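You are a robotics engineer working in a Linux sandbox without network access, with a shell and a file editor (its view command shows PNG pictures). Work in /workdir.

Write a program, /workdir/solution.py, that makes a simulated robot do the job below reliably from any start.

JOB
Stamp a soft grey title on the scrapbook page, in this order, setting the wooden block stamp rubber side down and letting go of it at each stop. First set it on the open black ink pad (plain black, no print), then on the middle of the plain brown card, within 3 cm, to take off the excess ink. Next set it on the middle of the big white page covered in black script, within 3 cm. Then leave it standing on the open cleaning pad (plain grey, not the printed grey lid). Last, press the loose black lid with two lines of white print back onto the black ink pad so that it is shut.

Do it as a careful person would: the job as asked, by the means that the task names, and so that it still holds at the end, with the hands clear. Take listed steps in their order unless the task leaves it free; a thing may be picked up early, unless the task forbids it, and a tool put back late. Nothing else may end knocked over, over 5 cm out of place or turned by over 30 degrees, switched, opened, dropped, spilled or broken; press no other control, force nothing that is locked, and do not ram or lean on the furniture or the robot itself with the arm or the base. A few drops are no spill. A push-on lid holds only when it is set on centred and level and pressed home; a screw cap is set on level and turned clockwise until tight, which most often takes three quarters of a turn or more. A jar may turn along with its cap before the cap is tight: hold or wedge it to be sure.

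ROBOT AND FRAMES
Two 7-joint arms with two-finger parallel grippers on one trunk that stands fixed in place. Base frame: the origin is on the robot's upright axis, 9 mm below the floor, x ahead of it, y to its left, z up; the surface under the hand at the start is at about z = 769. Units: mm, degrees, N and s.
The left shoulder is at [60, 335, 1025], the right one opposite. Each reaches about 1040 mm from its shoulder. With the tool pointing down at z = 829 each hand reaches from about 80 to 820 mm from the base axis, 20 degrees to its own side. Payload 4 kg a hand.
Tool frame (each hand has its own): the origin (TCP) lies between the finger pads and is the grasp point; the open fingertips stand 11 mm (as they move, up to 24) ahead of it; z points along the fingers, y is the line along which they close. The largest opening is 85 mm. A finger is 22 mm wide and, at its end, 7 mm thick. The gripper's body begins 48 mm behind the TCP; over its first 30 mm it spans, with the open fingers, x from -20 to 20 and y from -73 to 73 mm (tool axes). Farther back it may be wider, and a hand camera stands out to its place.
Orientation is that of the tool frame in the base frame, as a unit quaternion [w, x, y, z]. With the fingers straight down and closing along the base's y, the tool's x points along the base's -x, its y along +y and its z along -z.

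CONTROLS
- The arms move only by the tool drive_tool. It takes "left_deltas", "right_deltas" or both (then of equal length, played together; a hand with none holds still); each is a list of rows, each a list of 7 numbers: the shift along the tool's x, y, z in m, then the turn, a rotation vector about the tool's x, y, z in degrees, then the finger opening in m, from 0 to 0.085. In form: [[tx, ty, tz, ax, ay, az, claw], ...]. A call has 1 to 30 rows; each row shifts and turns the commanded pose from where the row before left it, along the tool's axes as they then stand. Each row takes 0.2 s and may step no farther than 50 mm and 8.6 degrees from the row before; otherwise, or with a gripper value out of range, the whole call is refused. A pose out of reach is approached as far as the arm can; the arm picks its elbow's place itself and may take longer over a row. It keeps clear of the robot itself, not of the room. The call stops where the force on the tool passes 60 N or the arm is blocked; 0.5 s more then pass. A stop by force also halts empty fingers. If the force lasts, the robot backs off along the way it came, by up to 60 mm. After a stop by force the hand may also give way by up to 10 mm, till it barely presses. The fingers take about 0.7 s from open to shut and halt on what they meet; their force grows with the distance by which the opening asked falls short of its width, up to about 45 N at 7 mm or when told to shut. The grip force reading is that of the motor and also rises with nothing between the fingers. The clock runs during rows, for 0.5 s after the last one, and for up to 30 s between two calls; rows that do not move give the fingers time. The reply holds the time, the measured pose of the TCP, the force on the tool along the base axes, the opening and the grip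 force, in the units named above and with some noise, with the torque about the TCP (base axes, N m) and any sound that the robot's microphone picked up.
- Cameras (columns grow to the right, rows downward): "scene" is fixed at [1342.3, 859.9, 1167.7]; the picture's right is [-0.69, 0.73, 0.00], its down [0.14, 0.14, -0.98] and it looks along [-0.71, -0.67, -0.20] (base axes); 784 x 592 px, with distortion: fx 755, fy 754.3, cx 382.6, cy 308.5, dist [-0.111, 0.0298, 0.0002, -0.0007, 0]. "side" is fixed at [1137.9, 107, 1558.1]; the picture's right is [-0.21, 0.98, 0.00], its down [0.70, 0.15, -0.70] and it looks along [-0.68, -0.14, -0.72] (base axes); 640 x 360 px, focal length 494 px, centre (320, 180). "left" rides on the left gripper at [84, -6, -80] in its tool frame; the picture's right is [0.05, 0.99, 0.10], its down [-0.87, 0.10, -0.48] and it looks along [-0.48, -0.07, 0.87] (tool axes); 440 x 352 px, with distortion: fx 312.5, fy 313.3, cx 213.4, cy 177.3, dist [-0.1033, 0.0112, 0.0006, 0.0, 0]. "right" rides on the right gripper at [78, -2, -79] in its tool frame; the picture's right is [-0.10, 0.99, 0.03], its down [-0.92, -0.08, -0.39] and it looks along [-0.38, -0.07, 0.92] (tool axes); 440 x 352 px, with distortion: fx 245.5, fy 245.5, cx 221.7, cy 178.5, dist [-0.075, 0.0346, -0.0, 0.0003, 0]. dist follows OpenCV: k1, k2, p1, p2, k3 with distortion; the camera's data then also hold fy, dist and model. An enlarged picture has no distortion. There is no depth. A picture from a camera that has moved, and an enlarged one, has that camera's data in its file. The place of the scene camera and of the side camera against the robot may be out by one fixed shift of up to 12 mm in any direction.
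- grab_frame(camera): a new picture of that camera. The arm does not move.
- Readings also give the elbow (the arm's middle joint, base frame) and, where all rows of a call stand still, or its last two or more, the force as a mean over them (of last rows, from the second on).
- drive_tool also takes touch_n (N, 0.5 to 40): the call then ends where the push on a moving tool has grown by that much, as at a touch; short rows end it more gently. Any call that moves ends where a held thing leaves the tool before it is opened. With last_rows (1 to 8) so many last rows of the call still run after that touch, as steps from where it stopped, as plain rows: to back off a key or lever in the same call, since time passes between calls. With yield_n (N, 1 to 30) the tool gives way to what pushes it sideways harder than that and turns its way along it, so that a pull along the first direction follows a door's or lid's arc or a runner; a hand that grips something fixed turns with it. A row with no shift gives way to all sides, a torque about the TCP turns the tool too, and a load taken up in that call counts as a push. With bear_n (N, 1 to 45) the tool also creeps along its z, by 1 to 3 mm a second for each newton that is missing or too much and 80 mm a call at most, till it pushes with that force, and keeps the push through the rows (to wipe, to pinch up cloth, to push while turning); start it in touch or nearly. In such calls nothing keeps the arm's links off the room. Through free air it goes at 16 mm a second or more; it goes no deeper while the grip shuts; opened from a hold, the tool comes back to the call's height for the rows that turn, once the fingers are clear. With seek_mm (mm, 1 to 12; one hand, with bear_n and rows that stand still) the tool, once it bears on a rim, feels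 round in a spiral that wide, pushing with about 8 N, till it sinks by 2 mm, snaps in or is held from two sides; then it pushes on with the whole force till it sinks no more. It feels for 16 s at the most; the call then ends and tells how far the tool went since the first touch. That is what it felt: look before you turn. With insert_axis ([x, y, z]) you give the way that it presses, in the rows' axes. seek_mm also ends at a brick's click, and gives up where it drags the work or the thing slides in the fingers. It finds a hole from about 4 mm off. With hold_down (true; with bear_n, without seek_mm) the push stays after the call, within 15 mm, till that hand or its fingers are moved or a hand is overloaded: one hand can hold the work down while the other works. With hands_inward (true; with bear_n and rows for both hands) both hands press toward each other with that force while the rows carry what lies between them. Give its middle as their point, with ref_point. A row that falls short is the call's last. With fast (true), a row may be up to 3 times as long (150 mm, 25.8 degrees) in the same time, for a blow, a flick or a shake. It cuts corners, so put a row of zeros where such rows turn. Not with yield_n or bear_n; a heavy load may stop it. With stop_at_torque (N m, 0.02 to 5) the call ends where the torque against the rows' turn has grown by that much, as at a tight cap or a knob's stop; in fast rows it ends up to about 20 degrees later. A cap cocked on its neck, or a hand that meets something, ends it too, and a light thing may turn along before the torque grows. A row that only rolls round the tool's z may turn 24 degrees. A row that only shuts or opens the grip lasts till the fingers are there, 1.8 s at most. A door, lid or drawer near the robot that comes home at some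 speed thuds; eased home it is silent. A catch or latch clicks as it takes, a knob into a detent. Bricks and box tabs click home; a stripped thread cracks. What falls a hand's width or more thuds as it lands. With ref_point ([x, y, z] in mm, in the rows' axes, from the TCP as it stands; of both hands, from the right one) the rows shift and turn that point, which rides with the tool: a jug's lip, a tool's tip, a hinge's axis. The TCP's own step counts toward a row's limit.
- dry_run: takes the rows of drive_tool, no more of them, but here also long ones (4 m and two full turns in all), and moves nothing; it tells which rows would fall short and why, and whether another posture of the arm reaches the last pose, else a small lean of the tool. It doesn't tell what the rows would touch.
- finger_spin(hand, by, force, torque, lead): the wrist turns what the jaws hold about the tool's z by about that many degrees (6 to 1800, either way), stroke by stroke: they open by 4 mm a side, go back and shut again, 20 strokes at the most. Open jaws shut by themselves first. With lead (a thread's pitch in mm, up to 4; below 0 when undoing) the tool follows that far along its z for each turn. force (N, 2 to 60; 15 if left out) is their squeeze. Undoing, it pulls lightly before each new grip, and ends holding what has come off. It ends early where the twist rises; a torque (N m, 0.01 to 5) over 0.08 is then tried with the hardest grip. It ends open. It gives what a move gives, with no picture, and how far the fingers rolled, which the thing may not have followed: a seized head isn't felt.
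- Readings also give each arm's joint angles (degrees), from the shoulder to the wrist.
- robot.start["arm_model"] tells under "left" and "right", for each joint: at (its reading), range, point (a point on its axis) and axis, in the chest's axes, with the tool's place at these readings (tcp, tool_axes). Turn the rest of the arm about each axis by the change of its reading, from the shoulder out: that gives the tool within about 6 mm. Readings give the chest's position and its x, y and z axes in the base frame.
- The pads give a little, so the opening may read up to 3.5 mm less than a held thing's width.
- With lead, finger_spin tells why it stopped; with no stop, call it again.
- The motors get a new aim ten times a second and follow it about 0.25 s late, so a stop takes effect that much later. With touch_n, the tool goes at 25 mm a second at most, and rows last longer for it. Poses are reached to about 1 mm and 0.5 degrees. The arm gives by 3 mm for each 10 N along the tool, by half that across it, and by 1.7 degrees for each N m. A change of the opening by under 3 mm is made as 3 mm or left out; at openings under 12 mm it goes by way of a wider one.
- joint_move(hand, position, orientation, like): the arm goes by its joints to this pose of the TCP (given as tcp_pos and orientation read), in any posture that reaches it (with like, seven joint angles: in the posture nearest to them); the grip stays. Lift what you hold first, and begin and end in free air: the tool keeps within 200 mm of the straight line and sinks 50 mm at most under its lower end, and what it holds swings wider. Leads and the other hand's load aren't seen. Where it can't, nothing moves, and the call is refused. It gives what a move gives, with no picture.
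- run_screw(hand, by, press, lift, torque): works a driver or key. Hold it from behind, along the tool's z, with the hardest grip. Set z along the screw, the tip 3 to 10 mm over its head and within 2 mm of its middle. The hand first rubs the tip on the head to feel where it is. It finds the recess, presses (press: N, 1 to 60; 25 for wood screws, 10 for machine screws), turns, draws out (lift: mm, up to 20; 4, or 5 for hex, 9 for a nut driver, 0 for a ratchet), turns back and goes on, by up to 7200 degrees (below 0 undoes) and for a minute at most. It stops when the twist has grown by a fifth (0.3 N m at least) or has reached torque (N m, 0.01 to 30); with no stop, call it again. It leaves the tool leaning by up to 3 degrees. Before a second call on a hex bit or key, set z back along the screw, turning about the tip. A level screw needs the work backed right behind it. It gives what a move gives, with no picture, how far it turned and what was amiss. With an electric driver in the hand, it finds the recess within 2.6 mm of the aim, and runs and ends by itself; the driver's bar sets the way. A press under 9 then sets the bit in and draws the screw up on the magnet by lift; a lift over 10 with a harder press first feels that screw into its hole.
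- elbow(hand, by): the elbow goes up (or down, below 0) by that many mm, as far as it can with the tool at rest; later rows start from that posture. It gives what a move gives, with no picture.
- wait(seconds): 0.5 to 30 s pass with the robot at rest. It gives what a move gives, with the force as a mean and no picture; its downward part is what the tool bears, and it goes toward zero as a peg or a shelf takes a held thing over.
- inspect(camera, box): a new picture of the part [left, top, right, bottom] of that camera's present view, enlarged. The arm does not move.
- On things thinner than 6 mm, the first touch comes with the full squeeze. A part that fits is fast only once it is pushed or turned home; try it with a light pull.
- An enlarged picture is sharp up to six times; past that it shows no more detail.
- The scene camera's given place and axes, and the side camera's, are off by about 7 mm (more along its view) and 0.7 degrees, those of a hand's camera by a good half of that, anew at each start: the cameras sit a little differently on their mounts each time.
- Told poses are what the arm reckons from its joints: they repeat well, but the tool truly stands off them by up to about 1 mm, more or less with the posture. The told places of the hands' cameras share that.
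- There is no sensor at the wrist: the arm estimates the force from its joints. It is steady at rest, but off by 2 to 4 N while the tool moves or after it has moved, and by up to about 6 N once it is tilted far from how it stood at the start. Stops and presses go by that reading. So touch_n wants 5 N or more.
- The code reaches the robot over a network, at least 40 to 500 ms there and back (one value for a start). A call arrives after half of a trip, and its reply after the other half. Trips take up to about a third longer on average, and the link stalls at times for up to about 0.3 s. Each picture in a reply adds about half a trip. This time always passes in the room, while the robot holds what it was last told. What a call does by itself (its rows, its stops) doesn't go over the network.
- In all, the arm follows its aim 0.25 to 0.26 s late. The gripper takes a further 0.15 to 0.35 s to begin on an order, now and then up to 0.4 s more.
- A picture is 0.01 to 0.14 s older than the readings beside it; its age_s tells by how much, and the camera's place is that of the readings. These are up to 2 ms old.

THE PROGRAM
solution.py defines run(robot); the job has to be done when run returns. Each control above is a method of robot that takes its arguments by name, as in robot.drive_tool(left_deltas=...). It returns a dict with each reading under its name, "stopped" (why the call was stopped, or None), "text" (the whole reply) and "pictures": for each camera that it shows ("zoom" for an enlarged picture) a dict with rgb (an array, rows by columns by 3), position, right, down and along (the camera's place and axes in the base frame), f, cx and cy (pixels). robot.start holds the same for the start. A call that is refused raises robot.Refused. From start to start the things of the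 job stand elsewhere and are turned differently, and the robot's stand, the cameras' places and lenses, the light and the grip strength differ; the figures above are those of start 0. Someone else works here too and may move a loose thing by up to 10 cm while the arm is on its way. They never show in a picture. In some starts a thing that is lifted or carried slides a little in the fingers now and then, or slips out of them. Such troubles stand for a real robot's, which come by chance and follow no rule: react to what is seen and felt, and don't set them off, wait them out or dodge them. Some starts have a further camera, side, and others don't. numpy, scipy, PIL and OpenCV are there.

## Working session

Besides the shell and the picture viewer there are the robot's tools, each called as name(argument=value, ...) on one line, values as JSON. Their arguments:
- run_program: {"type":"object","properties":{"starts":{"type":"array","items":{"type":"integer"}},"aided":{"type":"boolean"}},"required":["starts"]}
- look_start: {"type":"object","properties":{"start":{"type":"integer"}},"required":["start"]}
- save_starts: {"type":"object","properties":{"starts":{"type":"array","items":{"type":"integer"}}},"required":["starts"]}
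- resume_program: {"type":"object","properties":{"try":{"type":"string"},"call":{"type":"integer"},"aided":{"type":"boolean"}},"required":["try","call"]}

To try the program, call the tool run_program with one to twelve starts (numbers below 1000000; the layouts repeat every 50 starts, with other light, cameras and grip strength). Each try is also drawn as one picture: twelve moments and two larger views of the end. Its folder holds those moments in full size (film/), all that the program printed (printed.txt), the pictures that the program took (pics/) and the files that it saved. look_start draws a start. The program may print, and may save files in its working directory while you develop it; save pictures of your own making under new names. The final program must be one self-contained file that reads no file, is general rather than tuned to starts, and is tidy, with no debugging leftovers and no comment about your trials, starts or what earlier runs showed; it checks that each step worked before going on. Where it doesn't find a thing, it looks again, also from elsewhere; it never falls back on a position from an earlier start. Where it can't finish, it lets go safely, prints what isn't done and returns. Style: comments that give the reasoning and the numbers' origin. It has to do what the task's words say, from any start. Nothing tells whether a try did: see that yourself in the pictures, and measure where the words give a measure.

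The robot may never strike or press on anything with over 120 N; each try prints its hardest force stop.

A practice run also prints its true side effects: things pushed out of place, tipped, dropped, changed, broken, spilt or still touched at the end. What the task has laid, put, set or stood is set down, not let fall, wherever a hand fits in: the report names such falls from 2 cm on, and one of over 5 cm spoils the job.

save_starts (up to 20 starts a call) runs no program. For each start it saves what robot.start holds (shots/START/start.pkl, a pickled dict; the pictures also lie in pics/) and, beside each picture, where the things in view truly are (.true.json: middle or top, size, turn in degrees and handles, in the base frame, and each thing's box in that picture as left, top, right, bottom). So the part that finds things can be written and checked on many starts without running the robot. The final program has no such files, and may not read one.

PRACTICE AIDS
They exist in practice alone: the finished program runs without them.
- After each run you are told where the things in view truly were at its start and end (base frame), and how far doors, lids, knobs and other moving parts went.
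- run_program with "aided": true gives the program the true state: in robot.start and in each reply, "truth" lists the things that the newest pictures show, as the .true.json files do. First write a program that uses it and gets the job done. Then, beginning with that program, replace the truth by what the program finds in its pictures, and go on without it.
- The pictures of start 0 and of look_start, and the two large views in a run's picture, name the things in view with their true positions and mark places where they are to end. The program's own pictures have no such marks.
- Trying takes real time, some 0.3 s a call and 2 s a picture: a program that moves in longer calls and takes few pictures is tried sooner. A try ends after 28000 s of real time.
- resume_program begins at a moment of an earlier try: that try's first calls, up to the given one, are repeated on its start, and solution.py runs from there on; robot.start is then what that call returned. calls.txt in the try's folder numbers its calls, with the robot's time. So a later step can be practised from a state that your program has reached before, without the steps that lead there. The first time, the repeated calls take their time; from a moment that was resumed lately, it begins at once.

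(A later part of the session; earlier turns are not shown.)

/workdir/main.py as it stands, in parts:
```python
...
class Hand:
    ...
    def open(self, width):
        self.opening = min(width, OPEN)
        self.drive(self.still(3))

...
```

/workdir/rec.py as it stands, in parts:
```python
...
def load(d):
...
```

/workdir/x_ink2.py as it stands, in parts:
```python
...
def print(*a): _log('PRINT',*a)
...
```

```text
truly, at the end (base frame, mm): road trip stamp middle [660.0, -47.0, 780.0], turned -80.0 degrees; black ink pad middle [555.0, 69.0, 760.0], turned 70.0 degrees; kraft card middle [644.0, -381.0, 755.0], its own corners [[587.0, -352.0, 755.0], [600.0, -427.0, 755.0], [700.0, -410.0, 755.0], [688.0, -335.0, 755.0]], 100% lying open; script scrapbook page middle [688.0, -157.0, 755.0], its own corners [[518.0, -24.0, 755.0], [555.0, -327.0, 755.0], [857.0, -290.0, 755.0], [821.0, 13.0, 755.0]], 100% lying open; stamp cleaning pad middle [660.0, -47.0, 761.0], turned -80.0 degrees; glue stick cap middle [499.0, 395.0, 834.0], turned -84.0 degrees; embossing folder's lid middle [580.0, 531.0, 792.0], turned to -0.0 degrees (shut 0.0, open 110.0); embossing folder middle [583.0, 532.0, 787.0], slid to 0.0 (shut 0.0, open 200.0); embossing crank middle [707.0, 452.0, 877.0], turned to 0.0 degrees (shut 0.0, open 1440.0); sage flowered scrap middle [574.0, -558.0, 765.0], its own corners [[555.0, -543.0, 764.0], [556.0, -575.0, 764.0], [592.0, -574.0, 766.0], [591.0, -542.0, 766.0]], 100% lying open; glue stick middle [499.0, 395.0, 795.0], turned -84.0 degrees; long white offcut middle [477.0, -498.0, 753.0], its own corners [[459.0, -421.0, 753.0], [486.0, -577.0, 753.0], [495.0, -575.0, 753.0], [468.0, -419.0, 753.0]], 100% lying open; white paper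 tab middle [581.0, -604.0, 767.0], its own corners [[565.0, -600.0, 766.0], [566.0, -612.0, 766.0], [596.0, -609.0, 767.0], [595.0, -597.0, 767.0]], 100% lying open; kraft paper strip middle [591.0, -596.0, 768.0], its own corners [[584.0, -559.0, 768.0], [587.0, -633.0, 767.0], [599.0, -633.0, 767.0], [596.0, -558.0, 768.0]], 100% lying open; narrow paper strip middle [608.0, -542.0, 766.0], its own corners [[559.0, -535.0, 765.0], [558.0, -543.0, 765.0], [658.0, -549.0, 767.0], [658.0, -541.0, 767.0]], 100% lying open; floral die cut middle [619.0, -544.0, 768.0], its own corners [[610.0, -523.0, 768.0], [609.0, -564.0, 767.0], [628.0, -565.0, 768.0], [629.0, -523.0, 768.0]], 100% lying open
truly, parts that move: embossing crank turns from 0 (shut) to 1440 (open) degrees: 0 at the start, 0 to 0 on the way, 0 at the end; embossing folder's lid turns from 0 (shut) to 110 (open) degrees: -0 at the start, -0 to -0 on the way, -0 at the end; embossing folder slides from 0 (shut) to 200 (open) mm: 0 at the start, 0 to 0 on the way, 0 at the end; punch lever turns from 0 (shut) to 12 (open) degrees: -0 at the start, -0 to -0 on the way, -0 at the end; album cover turns from 0 (shut) to 180 (open) degrees: -0 at the start, -0 to -0 on the way, -0 at the end; paper pad's cover turns from 0 (shut) to 180 (open) degrees: -0 at the start, -0 to -0 on the way, -0 at the end
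Done: finding the things.
Done: setting the stamp on the ink pad.
Done: setting the stamp on the brown card.
Done: setting the stamp on the page.
Trouble with the stamp: it slipped out of the fingers. Looking again.
Done: setting the stamp on the cleaning pad.
Done: checking the title.
Trouble with the black lid: it didn't sink over the rim. Looking again.
Done: shutting the ink pad.
Done: checking that the stamp still stands on the cleaning pad.

start 40: the program ran to its end; ended at 587 s after 302 calls; force stops 0; side effects: none; picture: runs/034_start40/film.png
truly, at the start (base frame, mm): road trip stamp middle [524.0, 47.0, 775.0], turned -129.0 degrees; black ink pad middle [630.0, 4.0, 768.0], turned -105.0 degrees; kraft card middle [593.0, -423.0, 762.0], its own corners [[538.0, -392.0, 762.0], [547.0, -467.0, 762.0], [648.0, -455.0, 762.0], [639.0, -379.0, 762.0]], 100% lying open; script scrapbook page middle [646.0, -200.0, 762.0], its own corners [[482.0, -61.0, 762.0], [506.0, -364.0, 762.0], [810.0, -340.0, 762.0], [786.0, -36.0, 762.0]], 100% lying open; stamp cleaning pad middle [727.0, -48.0, 769.0], turned -166.0 degrees; glue stick cap middle [570.0, 367.0, 842.0], turned -29.0 degrees; embossing crank middle [653.0, 405.0, 885.0], turned to 0.0 degrees (shut 0.0, open 1440.0); glue stick middle [570.0, 367.0, 803.0], turned -29.0 degrees; mint card middle [487.0, 191.0, 762.0], its own corners [[432.0, 222.0, 762.0], [442.0, 146.0, 762.0], [543.0, 159.0, 762.0], [533.0, 235.0, 762.0]], 100% lying open; ink dauber middle [425.0, 352.0, 790.0], turned -86.0 degrees; paper burnisher middle [516.0, 108.0, 765.0], turned 6.0 degrees; pink dotted paper middle [649.0, 222.0, 763.0], its own corners [[560.0, 283.0, 763.0], [587.0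, 133.0, 763.0], [737.0, 160.0, 763.0], [710.0, 310.0, 763.0]], 100% lying open; green sprig paper middle [654.0, 230.0, 763.0], its own corners [[571.0, 299.0, 763.0], [585.0, 147.0, 763.0], [737.0, 161.0, 763.0], [723.0, 313.0, 763.0]], 100% lying open; yellow check paper middle [659.0, 238.0, 762.0], its own corners [[583.0, 314.0, 762.0], [583.0, 162.0, 762.0], [736.0, 163.0, 762.0], [735.0, 315.0, 762.0]], 100% lying open; embossing folder's lid middle [531.0, 492.0, 800.0], turned to -0.0 degrees (shut 0.0, open 110.0); embossing folder middle [534.0, 493.0, 795.0], slid to 0.0 (shut 0.0, open 200.0)
truly, at the end (base frame, mm): road trip stamp middle [728.0, -48.0, 787.0], turned -165.0 degrees; black ink pad middle [631.0, 5.0, 768.0], turned -105.0 degrees; kraft card middle [593.0, -423.0, 762.0], its own corners [[538.0, -392.0, 762.0], [547.0, -467.0, 762.0], [648.0, -455.0, 762.0], [639.0, -379.0, 762.0]], 100% lying open; script scrapbook page middle [646.0, -200.0, 762.0], its own corners [[482.0, -61.0, 762.0], [506.0, -364.0, 762.0], [810.0, -340.0, 762.0], [786.0, -36.0, 762.0]], 100% lying open; stamp cleaning pad middle [727.0, -48.0, 769.0], turned -166.0 degrees; embossing folder's lid middle [531.0, 492.0, 800.0], turned to -0.0 degrees (shut 0.0, open 110.0); embossing crank middle [653.0, 405.0, 885.0], turned to 0.0 degrees (shut 0.0, open 1440.0); embossing folder middle [534.0, 493.0, 795.0], slid to 0.0 (shut 0.0, open 200.0); glue stick cap middle [570.0, 367.0, 842.0], turned -29.0 degrees; sage flowered scrap middle [516.0, -596.0, 774.0], its own corners [[498.0, -580.0, 773.0], [498.0, -612.0, 773.0], [534.0, -613.0, 775.0], [534.0, -581.0, 775.0]], 100% lying open; narrow paper strip middle [551.0, -582.0, 775.0], its own corners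 [[502.0, -572.0, 774.0], [501.0, -581.0, 774.0], [600.0, -591.0, 776.0], [601.0, -583.0, 776.0]], 100% lying open; floral die cut middle [561.0, -584.0, 777.0], its own corners [[553.0, -562.0, 777.0], [551.0, -604.0, 776.0], [570.0, -605.0, 777.0], [572.0, -563.0, 777.0]], 100% lying open; embossing machine middle [636.0, 509.0, 819.0], turned -81.0 degrees; yellow honeycomb tag middle [588.0, -573.0, 776.0], its own corners [[584.0, -556.0, 775.0], [579.0, -590.0, 777.0], [596.0, -590.0, 777.0], [593.0, -556.0, 775.0]], 100% lying open; kraft paper strip middle [532.0, -635.0, 777.0], its own corners [[526.0, -597.0, 777.0], [526.0, -672.0, 776.0], [538.0, -672.0, 776.0], [538.0, -597.0, 777.0]], 100% lying open; orange paper strip middle [586.0, -601.0, 777.0], its own corners [[538.0, -596.0, 778.0], [538.0, -607.0, 777.0], [633.0, -606.0, 776.0], [633.0, -595.0, 777.0]], 100% lying open
truly, parts that move: embossing crank turns from 0 (shut) to 1440 (open) degrees: 0 at the start, 0 to 0 on the way, 0 at the end; embossing folder's lid turns from 0 (shut) to 110 (open) degrees: -0 at the start, -0 to -0 on the way, -0 at the end; embossing folder slides from 0 (shut) to 200 (open) mm: 0 at the start, 0 to 0 on the way, 0 at the end; punch lever turns from 0 (shut) to 12 (open) degrees: -0 at the start, -0 to -0 on the way, -0 at the end; paper pad's cover turns from 0 (shut) to 180 (open) degrees: -0 at the start, -0 to -0 on the way, -0 at the end
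Done: finding the things.
Trouble with the stamp: the fingers missed the stamp. Looking again.
Done: setting the stamp on the ink pad.
Done: setting the stamp on the brown card.
Done: setting the stamp on the page.
Done: setting the stamp on the cleaning pad.
Done: checking the title.
Trouble with the black lid: it slipped out of the fingers. Looking again.
Done: shutting the ink pad.
Done: checking that the stamp still stands on the cleaning pad.

start 41: the program ran to its end; ended at 399 s after 257 calls; force stops 0; side effects: none; picture: runs/034_start41/film.png
truly, at the start (base frame, mm): road trip stamp middle [457.0, -8.0, 766.0], turned -96.0 degrees; black ink pad middle [585.0, 27.0, 759.0], turned 77.0 degrees; kraft card middle [548.0, -443.0, 753.0], its own corners [[495.0, -409.0, 753.0], [501.0, -485.0, 753.0], [602.0, -477.0, 753.0], [596.0, -401.0, 753.0]], 100% lying open; script scrapbook page middle [612.0, -223.0, 753.0], its own corners [[455.0, -75.0, 753.0], [465.0, -380.0, 753.0], [769.0, -371.0, 753.0], [760.0, -66.0, 753.0]], 100% lying open; stamp cleaning pad middle [733.0, -251.0, 760.0], turned 81.0 degrees; mint card middle [473.0, 175.0, 753.0], its own corners [[419.0, 209.0, 753.0], [425.0, 133.0, 753.0], [526.0, 141.0, 753.0], [521.0, 217.0, 753.0]], 100% lying open; glue stick cap middle [560.0, 371.0, 833.0], turned -110.0 degrees; pink dotted paper middle [635.0, 198.0, 754.0], its own corners [[550.0, 264.0, 754.0], [570.0, 113.0, 754.0], [721.0, 132.0, 754.0], [701.0, 284.0, 754.0]], 100% lying open; paper burnisher middle [469.0, 52.0, 756.0], turned -19.0 degrees; green sprig paper middle [641.0, 206.0, 754.0], its own corners [[562.0, 279.0, 754.0], [568.0, 127.0, 754.0], [720.0, 133.0, 754.0], [714.0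, 286.0, 754.0]], 100% lying open; yellow check paper middle [647.0, 215.0, 753.0], its own corners [[574.0, 294.0, 753.0], [567.0, 142.0, 753.0], [720.0, 135.0, 753.0], [726.0, 287.0, 753.0]], 100% lying open; embossing crank middle [658.0, 389.0, 876.0], turned to 0.0 degrees (shut 0.0, open 1440.0); glue stick middle [560.0, 371.0, 794.0], turned -110.0 degrees; ink dauber middle [419.0, 339.0, 781.0], turned -89.0 degrees; blank gift tag middle [744.0, 347.0, 753.0], its own corners [[772.0, 370.0, 753.0], [703.0, 368.0, 753.0], [704.0, 323.0, 753.0], [773.0, 325.0, 753.0]], 100% lying open; black ink pad lid middle [767.0, 22.0, 757.0], turned -89.0 degrees
truly, at the end (base frame, mm): road trip stamp middle [733.0, -250.0, 778.0], turned -119.0 degrees; black ink pad middle [587.0, 28.0, 759.0], turned 77.0 degrees; kraft card middle [548.0, -443.0, 753.0], its own corners [[495.0, -409.0, 753.0], [500.0, -485.0, 753.0], [602.0, -477.0, 753.0], [596.0, -401.0, 753.0]], 100% lying open; script scrapbook page middle [612.0, -223.0, 753.0], its own corners [[455.0, -75.0, 753.0], [465.0, -380.0, 753.0], [769.0, -371.0, 753.0], [760.0, -66.0, 753.0]], 100% lying open; stamp cleaning pad middle [733.0, -250.0, 760.0], turned 81.0 degrees; embossing folder's lid middle [549.0, 492.0, 791.0], turned to -0.0 degrees (shut 0.0, open 110.0); embossing folder middle [552.0, 492.0, 786.0], slid to 0.0 (shut 0.0, open 200.0); embossing crank middle [658.0, 389.0, 876.0], turned to 0.0 degrees (shut 0.0, open 1440.0); glue stick cap middle [560.0, 371.0, 833.0], turned -110.0 degrees; floral die cut middle [509.0, -602.0, 766.0], its own corners [[502.0, -580.0, 766.0], [497.0, -622.0, 766.0], [516.0, -624.0, 766.0], [521.0, -582.0, 767.0]], 100% lying open; yellow honeycomb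 tag middle [536.0, -593.0, 766.0], its own corners [[533.0, -575.0, 765.0], [526.0, -609.0, 766.0], [543.0, -610.0, 766.0], [542.0, -576.0, 765.0]], 100% lying open; narrow paper strip middle [498.0, -599.0, 765.0], its own corners [[450.0, -588.0, 764.0], [448.0, -596.0, 764.0], [547.0, -611.0, 765.0], [549.0, -603.0, 765.0]], 100% lying open; orange paper strip middle [532.0, -620.0, 767.0], its own corners [[485.0, -613.0, 767.0], [485.0, -624.0, 767.0], [579.0, -628.0, 766.0], [580.0, -617.0, 766.0]], 100% lying open; sage flowered scrap middle [463.0, -613.0, 764.0], its own corners [[446.0, -596.0, 763.0], [444.0, -628.0, 763.0], [480.0, -630.0, 764.0], [482.0, -598.0, 764.0]], 100% lying open; white square card middle [517.0, -640.0, 765.0], its own corners [[482.0, -599.0, 765.0], [476.0, -675.0, 765.0], [552.0, -681.0, 765.0], [558.0, -605.0, 766.0]], 100% lying open; cream paper strip middle [591.0, -587.0, 765.0], its own corners [[515.0, -578.0, 765.0], [515.0, -594.0, 765.0], [667.0, -597.0, 765.0], [667.0, -580.0, 765.0]], 100% lying open
truly, parts that move: embossing crank turns from 0 (shut) to 1440 (open) degrees: 0 at the start, 0 to 0 on the way, 0 at the end; embossing folder's lid turns from 0 (shut) to 110 (open) degrees: -0 at the start, -0 to -0 on the way, -0 at the end; embossing folder slides from 0 (shut) to 200 (open) mm: 0 at the start, 0 to 0 on the way, 0 at the end; paper pad's cover turns from 0 (shut) to 180 (open) degrees: -0 at the start, -0 to -0 on the way, -0 at the end; punch lever turns from 0 (shut) to 12 (open) degrees: -0 at the start, -0 to -0 on the way, -0 at the end; album cover turns from 0 (shut) to 180 (open) degrees: -0 at the start, -0 to -0 on the way, -0 at the end
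Done: finding the things.
Done: setting the stamp on the ink pad.
Done: setting the stamp on the brown card.
Done: setting the stamp on the page.
Done: setting the stamp on the cleaning pad.
Done: checking the title.
Done: shutting the ink pad.
Done: checking that the stamp still stands on the cleaning pad.

start 42: the program ran to its end; ended at 460 s after 265 calls; force stops 0; side effects: none; picture: runs/034_start42/film.png
truly, at the start (base frame, mm): road trip stamp middle [527.0, -100.0, 766.0], turned -37.0 degrees; black ink pad middle [602.0, -118.0, 759.0], turned -99.0 degrees; kraft card middle [466.0, -523.0, 753.0], its own corners [[418.0, -482.0, 753.0], [413.0, -558.0, 753.0], [514.0, -565.0, 753.0], [519.0, -489.0, 753.0]], 100% lying open; script scrapbook page middle [561.0, -314.0, 753.0], its own corners [[426.0, -146.0, 753.0], [392.0, -449.0, 753.0], [695.0, -483.0, 753.0], [729.0, -180.0, 753.0]], 100% lying open; stamp cleaning pad middle [744.0, -296.0, 759.0], turned -104.0 degrees; glue stick cap middle [510.0, 302.0, 832.0], turned -139.0 degrees; mint card middle [478.0, 99.0, 753.0], its own corners [[430.0, 141.0, 753.0], [425.0, 65.0, 753.0], [527.0, 58.0, 753.0], [532.0, 134.0, 753.0]], 100% lying open; embossing crank middle [701.0, 273.0, 876.0], turned to 0.0 degrees (shut 0.0, open 1440.0); glue stick middle [510.0, 302.0, 793.0], turned -139.0 degrees; ink dauber middle [448.0, 269.0, 781.0], turned -97.0 degrees; pink dotted paper middle [643.0, 99.0, 754.0], its own corners [[567.0, 176.0, 754.0], [565.0, 24.0, 754.0], [718.0, 22.0, 754.0], [720.0, 175.0, 754.0]], 100% lying open; green sprig paper middle [649.0, 107.0, 753.0], its own corners [[581.0, 190.0, 753.0], [566.0, 38.0, 753.0], [718.0, 23.0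, 753.0], [733.0, 175.0, 753.0]], 100% lying open; yellow check paper middle [656.0, 114.0, 753.0], its own corners [[596.0, 203.0, 753.0], [567.0, 53.0, 753.0], [717.0, 25.0, 753.0], [745.0, 175.0, 753.0]], 100% lying open; paper burnisher middle [523.0, -9.0, 755.0], turned -12.0 degrees; embossing folder's lid middle [618.0, 397.0, 791.0], turned to -0.0 degrees (shut 0.0, open 110.0); embossing folder middle [621.0, 397.0, 786.0], slid to 0.0 (shut 0.0, open 200.0)
truly, at the end (base frame, mm): road trip stamp middle [745.0, -295.0, 778.0], turned -125.0 degrees; black ink pad middle [604.0, -117.0, 759.0], turned -100.0 degrees; kraft card middle [466.0, -523.0, 753.0], its own corners [[418.0, -482.0, 753.0], [413.0, -558.0, 753.0], [514.0, -564.0, 753.0], [519.0, -488.0, 753.0]], 100% lying open; script scrapbook page middle [560.0, -314.0, 753.0], its own corners [[426.0, -146.0, 753.0], [392.0, -449.0, 753.0], [695.0, -483.0, 753.0], [729.0, -180.0, 753.0]], 100% lying open; stamp cleaning pad middle [744.0, -296.0, 759.0], turned -104.0 degrees; coffee mug middle [611.0, -624.0, 799.0], turned -100.0 degrees; cream paper strip middle [488.0, -672.0, 765.0], its own corners [[414.0, -652.0, 765.0], [412.0, -668.0, 765.0], [562.0, -692.0, 766.0], [565.0, -676.0, 766.0]], 100% lying open; embossing folder's lid middle [618.0, 397.0, 791.0], turned to -0.0 degrees (shut 0.0, open 110.0); glue stick cap middle [510.0, 302.0, 832.0], turned -139.0 degrees; yellow honeycomb tag middle [433.0, -670.0, 766.0], its own corners [[432.0, -652.0, 766.0], [421.0, -685.0, 767.0], [438.0, -688.0, 767.0], [441.0, -654.0, 766.0]], 100% lying open; embossing folder middle [621.0, 397.0, 786.0], slid to 0.0 (shut 0.0, open 200.0); floral die cut middle [405.0, -675.0, 767.0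], its own corners [[401.0, -653.0, 767.0], [390.0, -693.0, 767.0], [409.0, -698.0, 767.0], [419.0, -657.0, 767.0]], 100% lying open; narrow paper strip middle [395.0, -671.0, 765.0], its own corners [[348.0, -653.0, 764.0], [346.0, -661.0, 764.0], [442.0, -690.0, 766.0], [444.0, -681.0, 766.0]], 100% lying open; orange paper strip middle [425.0, -697.0, 767.0], its own corners [[380.0, -683.0, 768.0], [378.0, -694.0, 768.0], [471.0, -711.0, 767.0], [473.0, -700.0, 767.0]], 100% lying open; gear lever photo middle [484.0, -722.0, 769.0], its own corners [[415.0, -662.0, 772.0], [402.0, -763.0, 768.0], [553.0, -782.0, 768.0], [566.0, -681.0, 772.0]], 100% lying open; truck photo middle [481.0, -725.0, 769.0], its own corners [[412.0, -664.0, 772.0], [399.0, -765.0, 767.0], [549.0, -785.0, 767.0], [563.0, -685.0, 772.0]], 100% lying open
truly, parts that move: embossing crank turns from 0 (shut) to 1440 (open) degrees: 0 at the start, 0 to 0 on the way, 0 at the end; embossing folder's lid turns from 0 (shut) to 110 (open) degrees: -0 at the start, -0 to -0 on the way, -0 at the end; embossing folder slides from 0 (shut) to 200 (open) mm: 0 at the start, 0 to 0 on the way, 0 at the end; punch lever turns from 0 (shut) to 12 (open) degrees: -0 at the start, -0 to -0 on the way, -0 at the end; paper pad's cover turns from 0 (shut) to 180 (open) degrees: -0 at the start, -0 to -0 on the way, -0 at the end; album cover turns from 0 (shut) to 180 (open) degrees: -0 at the start, -0 to -0 on the way, -0 at the end
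Done: finding the things.
Done: setting the stamp on the ink pad.
Done: setting the stamp on the brown card.
Done: setting the stamp on the page.
Done: setting the stamp on the cleaning pad.
Done: checking the title.
Done: shutting the ink pad.
Done: checking that the stamp still stands on the cleaning pad.

start 43: the program ran to its end; ended at 587 s after 311 calls; force stops 0; side effects: none; picture: runs/034_start43/film.png
truly, at the start (base frame, mm): road trip stamp middle [714.0, -37.0, 779.0], turned 32.0 degrees; black ink pad middle [804.0, -24.0, 772.0], turned -12.0 degrees; kraft card middle [865.0, 428.0, 767.0], its own corners [[917.0, 392.0, 767.0], [915.0, 468.0, 767.0], [813.0, 465.0, 767.0], [816.0, 388.0, 767.0]], 100% lying open; script scrapbook page middle [791.0, 211.0, 767.0], its own corners [[942.0, 57.0, 767.0], [946.0, 361.0, 767.0], [641.0, 366.0, 767.0], [637.0, 61.0, 767.0]], 100% lying open; stamp cleaning pad middle [385.0, 270.0, 772.0], turned -72.0 degrees; paper pad's cover middle [558.0, -201.0, 773.0], turned to -0.0 degrees (shut 0.0, open 180.0); teal dotted pad sheet middle [558.0, -201.0, 770.0], its own corners [[632.0, -278.0, 770.0], [635.0, -126.0, 770.0], [484.0, -123.0, 771.0], [481.0, -275.0, 771.0]], 100% lying open; blue check pad sheet middle [558.0, -201.0, 770.0], its own corners [[632.0, -278.0, 770.0], [635.0, -126.0, 770.0], [484.0, -123.0, 770.0], [481.0, -275.0, 770.0]], 100% lying open; yellow leaf pad sheet middle [558.0, -201.0, 769.0], its own corners [[632.0, -278.0, 769.0], [635.0, -126.0, 769.0], [484.0, -123.0, 770.0], [481.0, -275.0, 770.0]], 100% lying open; paper pad middle [556.0, -201.0, 770.0], turned 89.0 degrees; stamp cleaning pad lid middle [428.0, 157.0, 770.0], turned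 133.0 degrees; brown sprig pad sheet middle [558.0, -201.0, 769.0], its own corners [[632.0, -278.0, 769.0], [635.0, -126.0, 769.0], [484.0, -123.0, 769.0], [481.0, -275.0, 769.0]], 100% lying open; coral striped pad sheet middle [558.0, -201.0, 769.0], its own corners [[632.0, -278.0, 769.0], [635.0, -126.0, 769.0], [484.0, -123.0, 769.0], [481.0, -275.0, 769.0]], 100% lying open; grey honeycomb pad sheet middle [558.0, -201.0, 768.0], its own corners [[632.0, -278.0, 768.0], [635.0, -126.0, 768.0], [484.0, -123.0, 768.0], [481.0, -275.0, 768.0]], 100% lying open; stylus middle [474.0, 285.0, 770.0], turned 96.0 degrees; teal ink pad lid middle [513.0, 70.0, 778.0], turned 89.0 degrees
truly, at the end (base frame, mm): road trip stamp middle [385.0, 271.0, 791.0], turned -72.0 degrees; black ink pad middle [807.0, -23.0, 772.0], turned -13.0 degrees; kraft card middle [865.0, 428.0, 767.0], its own corners [[917.0, 391.0, 767.0], [915.0, 468.0, 767.0], [814.0, 465.0, 767.0], [816.0, 389.0, 767.0]], 100% lying open; script scrapbook page middle [791.0, 211.0, 767.0], its own corners [[942.0, 57.0, 767.0], [946.0, 361.0, 767.0], [641.0, 366.0, 767.0], [637.0, 61.0, 767.0]], 100% lying open; stamp cleaning pad middle [385.0, 270.0, 772.0], turned -72.0 degrees; button box lid middle [581.0, 660.0, 841.0], turned 96.0 degrees; embossing crank middle [694.0, -397.0, 890.0], turned to 0.0 degrees (shut 0.0, open 1440.0); eraser middle [444.0, 472.0, 772.0], turned 97.0 degrees; button box middle [581.0, 660.0, 805.0], turned 96.0 degrees; punch lever middle [458.0, -370.0, 803.0], turned to -0.0 degrees (shut 0.0, open 12.0); coffee mug middle [711.0, 514.0, 813.0], turned 85.0 degrees; pencil middle [532.0, 376.0, 770.0], turned 81.0 degrees; embossing machine middle [706.0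, -502.0, 823.0], turned 96.0 degrees; tag punch middle [466.0, -369.0, 781.0], turned 92.0 degrees; journaling pen middle [575.0, 315.0, 771.0], turned 82.0 degrees; blank gift tag middle [634.0, -352.0, 767.0], its own corners [[605.0, -374.0, 767.0], [674.0, -376.0, 767.0], [675.0, -331.0, 767.0], [606.0, -329.0, 767.0]], 100% lying open
truly, parts that move: paper pad's cover turns from 0 (shut) to 180 (open) degrees: -0 at the start, -0 to -0 on the way, -0 at the end; punch lever turns from 0 (shut) to 12 (open) degrees: -0 at the start, -0 to -0 on the way, -0 at the end; embossing crank turns from 0 (shut) to 1440 (open) degrees: 0 at the start, 0 to 0 on the way, 0 at the end; embossing folder's lid turns from 0 (shut) to 110 (open) degrees: -0 at the start, -0 to -0 on the way, -0 at the end; embossing folder slides from 0 (shut) to 200 (open) mm: 0 at the start, 0 to 0 on the way, 0 at the end; album cover turns from 0 (shut) to 180 (open) degrees: -0 at the start, -0 to -0 on the way, -0 at the end
Done: finding the things.
Done: setting the stamp on the ink pad.
Done: setting the stamp on the brown card.
Done: setting the stamp on the page.
Done: setting the stamp on the cleaning pad.
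Done: checking the title.
Trouble with the black lid: it slipped out of the fingers. Looking again.
Trouble with the black lid: it slipped out of the fingers. Looking again.
Done: shutting the ink pad.
Done: checking that the stamp still stands on the cleaning pad.

start 44: the program ran to its end; ended at 478 s after 262 calls; force stops 0; side effects: none; picture: runs/034_start44/film.png
truly, at the start (base frame, mm): road trip stamp middle [463.0, -73.0, 782.0], turned -146.0 degrees; black ink pad middle [571.0, -58.0, 775.0], turned -91.0 degrees; kraft card middle [441.0, -562.0, 769.0], its own corners [[389.0, -526.0, 769.0], [392.0, -602.0, 769.0], [494.0, -598.0, 769.0], [490.0, -521.0, 769.0]], 100% lying open; script scrapbook page middle [512.0, -344.0, 769.0], its own corners [[360.0, -191.0, 769.0], [360.0, -496.0, 769.0], [664.0, -496.0, 769.0], [665.0, -192.0, 769.0]], 100% lying open; stamp cleaning pad middle [902.0, -176.0, 775.0], turned -42.0 degrees; embossing crank middle [605.0, 259.0, 892.0], turned to 0.0 degrees (shut 0.0, open 1440.0); glue stick cap middle [393.0, 235.0, 848.0], turned -110.0 degrees; yellow check paper middle [561.0, 92.0, 769.0], its own corners [[491.0, 174.0, 769.0], [479.0, 22.0, 769.0], [631.0, 10.0, 769.0], [643.0, 162.0, 769.0]], 100% lying open; green sprig paper middle [555.0, 84.0, 769.0], its own corners [[478.0, 160.0, 769.0], [479.0, 7.0, 769.0], [632.0, 9.0, 769.0], [630.0, 161.0, 769.0]], 100% lying open; pink dotted paper middle [549.0, 76.0, 770.0], its own corners [[466.0, 145.0, 770.0], [480.0, -7.0, 770.0], [632.0, 8.0, 770.0], [617.0, 160.0, 770.0]], 100% lying open; glue stick middle [393.0, 235.0, 809.0], turned -110.0 degrees; mint card middle [386.0, 59.0, 769.0], its own corners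 [[333.0, 94.0, 769.0], [337.0, 18.0, 769.0], [438.0, 23.0, 769.0], [435.0, 99.0, 769.0]], 100% lying open; blank gift tag middle [662.0, 222.0, 769.0], its own corners [[691.0, 244.0, 769.0], [622.0, 244.0, 769.0], [622.0, 199.0, 769.0], [690.0, 199.0, 769.0]], 100% lying open; embossing folder's lid middle [489.0, 353.0, 807.0], turned to -0.0 degrees (shut 0.0, open 110.0); ink dauber middle [337.0, 224.0, 797.0], turned -90.0 degrees; embossing folder middle [492.0, 353.0, 802.0], slid to 0.0 (shut 0.0, open 200.0)
truly, at the end (base frame, mm): road trip stamp middle [900.0, -175.0, 794.0], turned 169.0 degrees; black ink pad middle [573.0, -56.0, 775.0], turned -91.0 degrees; kraft card middle [441.0, -562.0, 769.0], its own corners [[389.0, -526.0, 769.0], [392.0, -602.0, 769.0], [494.0, -598.0, 769.0], [490.0, -522.0, 769.0]], 100% lying open; script scrapbook page middle [512.0, -344.0, 769.0], its own corners [[360.0, -191.0, 769.0], [359.0, -496.0, 769.0], [664.0, -496.0, 769.0], [665.0, -191.0, 769.0]], 100% lying open; stamp cleaning pad middle [902.0, -176.0, 775.0], turned -42.0 degrees; coffee mug middle [597.0, -646.0, 815.0], turned -94.0 degrees; embossing folder's lid middle [489.0, 353.0, 807.0], turned to -0.0 degrees (shut 0.0, open 110.0); embossing folder middle [492.0, 353.0, 802.0], slid to 0.0 (shut 0.0, open 200.0); cream paper strip middle [479.0, -707.0, 781.0], its own corners [[404.0, -695.0, 781.0], [403.0, -712.0, 781.0], [555.0, -719.0, 781.0], [556.0, -702.0, 781.0]], 100% lying open; embossing machine middle [594.0, 364.0, 826.0], turned -84.0 degrees; yellow honeycomb tag middle [424.0, -711.0, 782.0], its own corners [[421.0, -694.0, 782.0], [414.0, -727.0, 783.0], [431.0, -729.0, 783.0], [431.0, -695.0, 782.0]], 100% lying open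; embossing crank middle [605.0, 259.0, 892.0], turned to 0.0 degrees (shut 0.0, open 1440.0); floral die cut middle [397.0, -719.0, 783.0], its own corners [[390.0, -697.0, 783.0], [384.0, -739.0, 783.0], [403.0, -741.0, 783.0], [409.0, -700.0, 783.0]], 100% lying open; narrow paper strip middle [387.0, -716.0, 781.0], its own corners [[338.0, -703.0, 780.0], [337.0, -711.0, 780.0], [435.0, -730.0, 782.0], [436.0, -721.0, 782.0]], 100% lying open; orange paper strip middle [420.0, -738.0, 783.0], its own corners [[373.0, -730.0, 784.0], [372.0, -741.0, 784.0], [467.0, -747.0, 783.0], [467.0, -736.0, 783.0]], 100% lying open; paper ticket middle [571.0, -740.0, 781.0], its own corners [[551.0, -730.0, 783.0], [549.0, -745.0, 783.0], [591.0, -750.0, 779.0], [593.0, -734.0, 779.0]], 100% lying open
truly, parts that move: embossing crank turns from 0 (shut) to 1440 (open) degrees: 0 at the start, 0 to 0 on the way, 0 at the end; embossing folder's lid turns from 0 (shut) to 110 (open) degrees: -0 at the start, -0 to -0 on the way, -0 at the end; embossing folder slides from 0 (shut) to 200 (open) mm: 0 at the start, 0 to 0 on the way, 0 at the end; punch lever turns from 0 (shut) to 12 (open) degrees: -0 at the start, -0 to -0 on the way, -0 at the end; paper pad's cover turns from 0 (shut) to 180 (open) degrees: -0 at the start, -0 to -0 on the way, -0 at the end; album cover turns from 0 (shut) to 180 (open) degrees: -0 at the start, -0 to -0 on the way, -0 at the end
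Done: finding the things.
Done: setting the stamp on the ink pad.
Done: setting the stamp on the brown card.
Done: setting the stamp on the page.
Done: setting the stamp on the cleaning pad.
Done: checking the title.
Done: shutting the ink pad.
Done: checking that the stamp still stands on the cleaning pad.
```

```bash
cd /workdir; ls runs/034_start36 runs/034_start36/film; ls runs/034_start36/pics | wc -l; ls runs/034_start36/pics | tail -8; sed -n 95,112p runs/034_start35/calls.txt | cut -c1-260; cat runs/034_start35/pics/$(ls runs/034_start35/pics | grep json | tail -1) | head -c 900
```

```text
runs/034_start36:
calls.txt
film
film.png
pics
printed.txt
solution.py

runs/034_start36/film:
00_0s.png
01_31s.png
02_60s.png
03_91s.png
04_124s.png
05_160s.png
06_216s.png
07_271s.png
08_337s.png
09_422s.png
10_522s.png
11_628s.png
314
407_left.json
407_left.png
408_zoom.json
408_zoom.png
411_left.json
411_left.png
412_zoom.json
412_zoom.png
95 175.8 s grab_frame
96 176.0 s inspect
97 176.4 s grab_frame
98 176.6 s inspect
99 178.9 s drive_tool
100 179.0 s grab_frame
101 179.2 s inspect
102 180.6 s drive_tool
103 181.9 s drive_tool
104 183.5 s drive_tool
105 185.7 s drive_tool
106 187.1 s drive_tool
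107 187.3 s grab_frame
108 188.0 s inspect
109 191.1 s drive_tool
110 193.1 s drive_tool
111 198.4 s drive_tool
112 200.2 s drive_tool
{"position": [917.3, -291.3, 997.6], "right": [0.0466, -0.9986, 0.024], "down": [-0.994, -0.0487, -0.0979], "along": [0.0989, -0.0193, -0.9949], "f": 1256.6, "cx": 231.0, "cy": 178.1, "age_s": 0.032}
```

View /workdir/runs/034_start36/film.png

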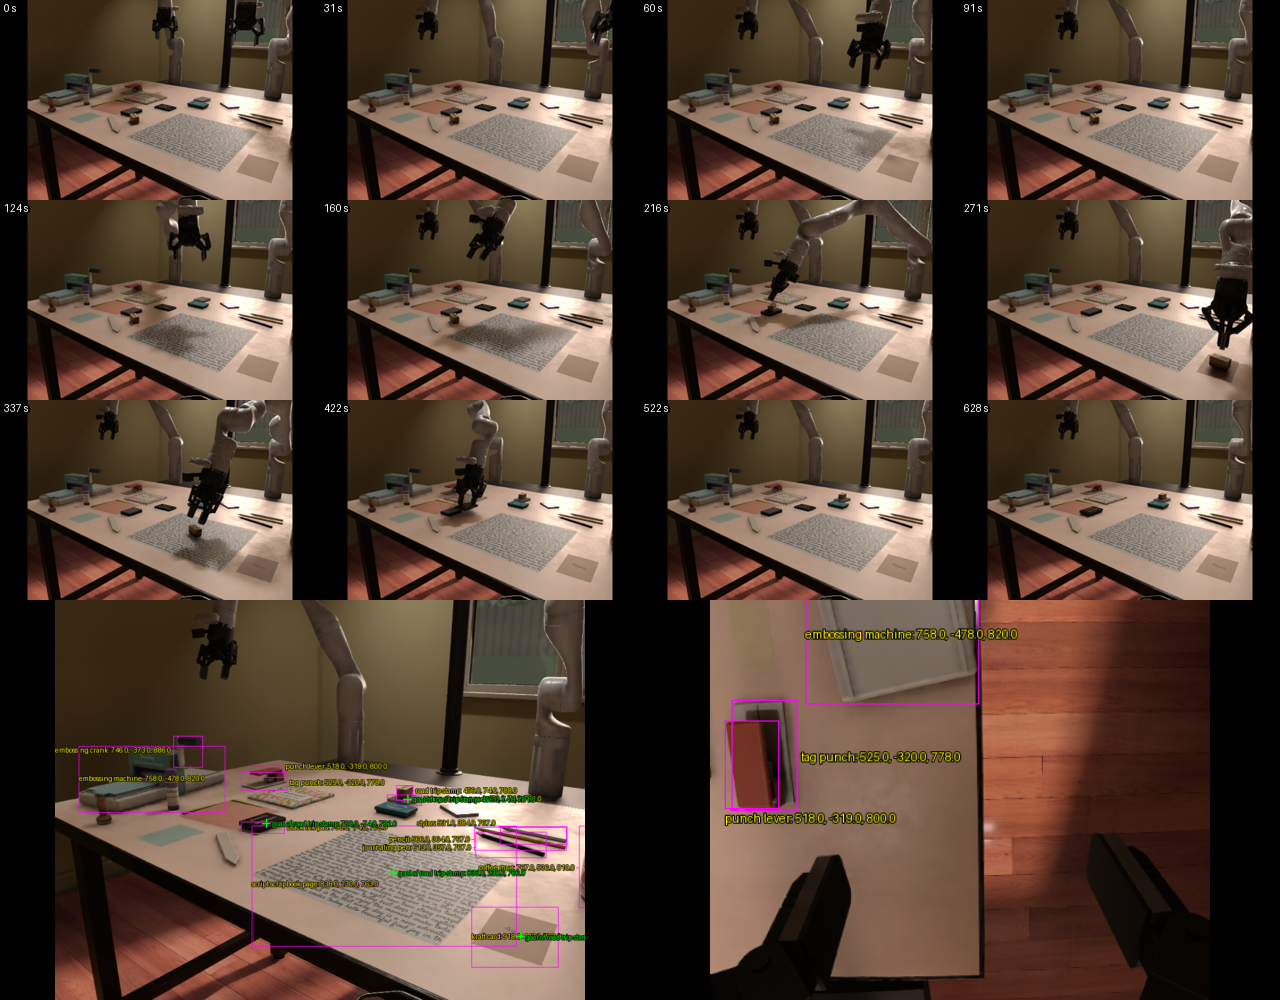

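```bash
cd /workdir && cat > v34.py <<'E'
import json,glob,cv2,numpy as np,sys
# pad start, card, page, cleaner, pad end ; table z
T={35:[(601,19),(505,-480),(580,-264),(939,-295),(604,20),759],
36:[(798,-73),(918,444),(836,230),(456,74),(798,-74),763],
37:[(665,45),(507,-427),(600,-218),(962,-124),(667,44),766],
38:[(650,-104),(504,-566),(595,-356),(683,-426),(653,-102),763],
39:[(553,75),(644,-382),(688,-157),(660,-47),(555,69),755],
40:[(630,4),(593,-423),(646,-200),(727,-48),(631,5),762],
41:[(585,27),(548,-443),(612,-223),(733,-250),(587,28),753],
42:[(602,-118),(466,-523),(561,-314),(744,-296),(604,-117),753],
43:[(804,-24),(865,428),(791,211),(385,270),(807,-23),767],
44:[(571,-58),(441,-562),(512,-344),(902,-176),(573,-56),769]}
def proj(c,P):
    A=np.array([c['right'],c['down'],c['along']]).T; r=(P-c['position'])@A
    return np.stack([c['cx']+c['f']*r[...,0]/r[...,2],c['cy']+c['f']*r[...,1]/r[...,2]],-1)
def sheet(run,T,starts):
  rows=[]
  for s in starts:
    Z=[(f,json.load(open(f))) for f in sorted(glob.glob(f'runs/{run}_start{s}/pics/*_zoom.json'))]
    z=T[s][5]; row=[]
    def near(P,lo=0,hi=999,zr=(170,260)):
        out=[]
        for i,(f,c) in enumerate(Z):
            d=np.linalg.norm(P-c['position'])
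            if lo<=i<hi and np.linalg.norm(proj(c,P)-(220,176))*d/c['f']<30 and zr[0]<c['position'][2]-z<zr[1]: out.append(i)
        return out
    P=[np.array([*T[s][k],z+h],float) for k,h in enumerate((38,26,26,38,15))]
    card=near(P[1]); ids=[near(P[0],0,card[0])[-1],card[-1],near(P[2])[-1],near(P[3])[-1],near(P[4])[-1]]
    for k,i in enumerate(ids):
        f,c=Z[i]; im=cv2.imread(f.replace('.json','.png'))
        a=np.linspace(0,6.3,60); ring=P[k]+30*np.c_[np.cos(a),np.sin(a),0*a]
        if k in(1,2): cv2.polylines(im,[proj(c,ring).astype(np.int32)],True,(0,255,0),2)
        cv2.drawMarker(im,tuple(map(int,proj(c,P[k]))),(0,0,255),cv2.MARKER_CROSS,24,2)
        cv2.putText(im,f"{s} {['pad','card','page','cleaner','lid'][k]} #{f.split('/')[-1][:3]}",(4,24),0,0.8,(0,255,255),2)
        row.append(cv2.resize(im,(275,220),interpolation=cv2.INTER_AREA))
    i=near(P[2]-[0,0,26],card[-1],999,(290,400))[-1]; im=cv2.imread(Z[i][0].replace('.json','.png'))
    row.append(im[66:286,82:357]); rows.append(np.hstack(row))
  return np.vstack(rows)
if __name__=='__main__':
  cv2.imwrite('o.png',sheet('034',T,range(35,40))); cv2.imwrite('o2.png',sheet('034',T,range(40,45)))
E
python3 v34.py
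```

```text
(no output)
```

View /workdir/o.png

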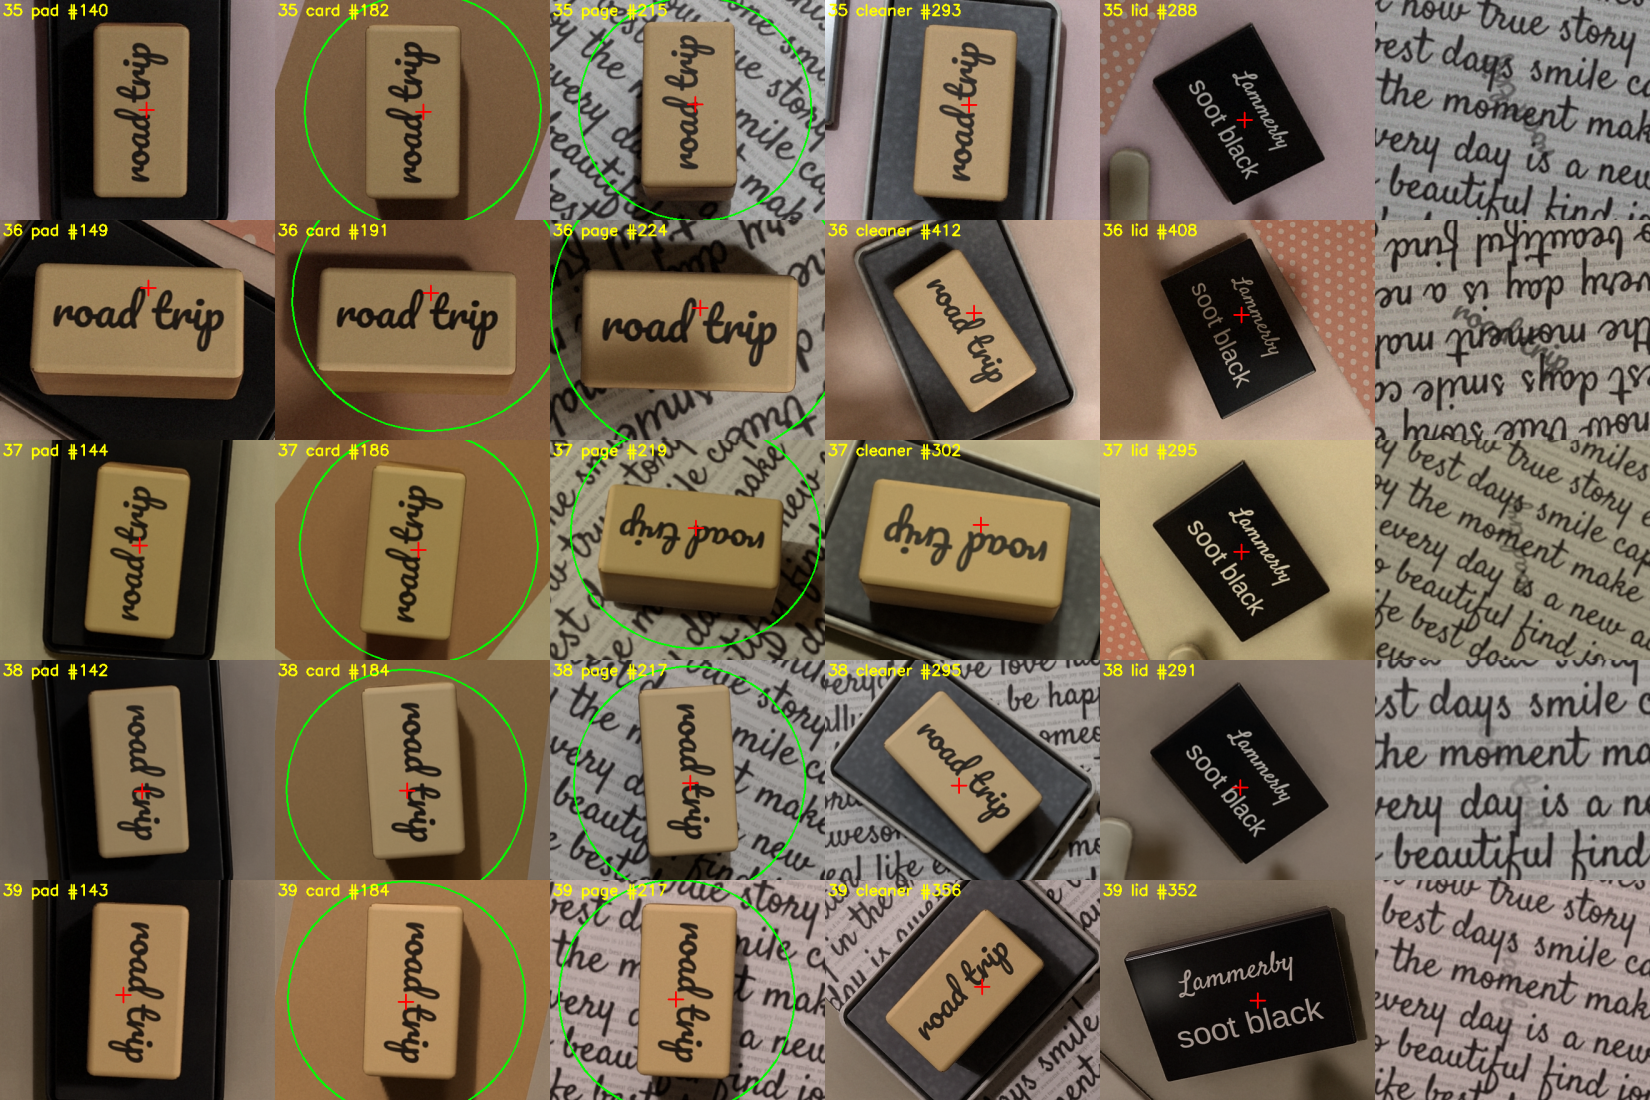

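View /workdir/o2.png

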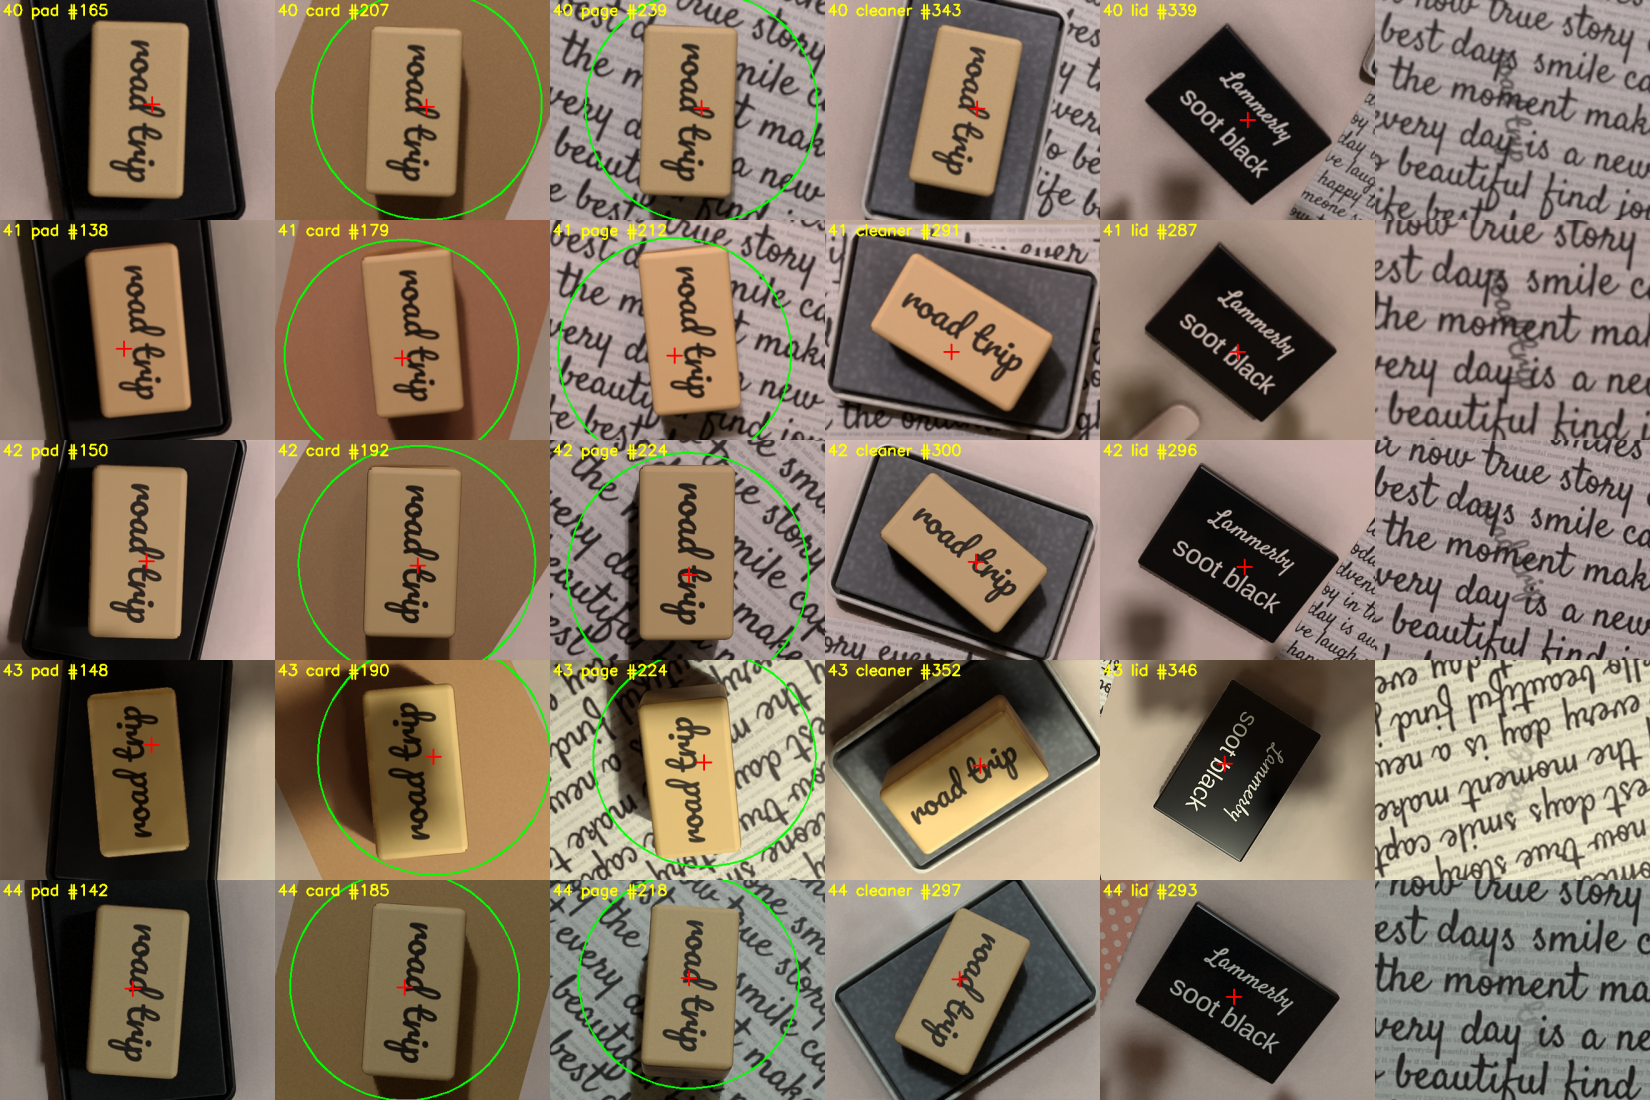

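```bash
cd /workdir; cat > pv.py <<'E'
import sys,glob,cv2,numpy as np
run,a,b=sys.argv[1],int(sys.argv[2]),int(sys.argv[3]); w=int(sys.argv[4]) if len(sys.argv)>4 else 300
F=[f for f in sorted(glob.glob(f'runs/{run}/pics/*.png')) if a<=int(f.split('/')[-1][:3])<=b]
ims=[]
for f in F:
    im=cv2.resize(cv2.imread(f),(w,w*4//5),interpolation=cv2.INTER_AREA); cv2.putText(im,f.split('/')[-1][:-4],(3,16),0,0.55,(0,255,255),2); ims.append(im)
n=1800//w
while len(ims)%n: ims.append(ims[0]*0)
cv2.imwrite(sys.argv[5] if len(sys.argv)>5 else 'o.png',np.vstack([np.hstack(ims[i:i+n]) for i in range(0,len(ims),n)])); print(len(F))
E
python3 pv.py 034_start36 255 310 300; python3 pv.py 034_start43 258 335 300 o2.png
```

```text
22
20
```

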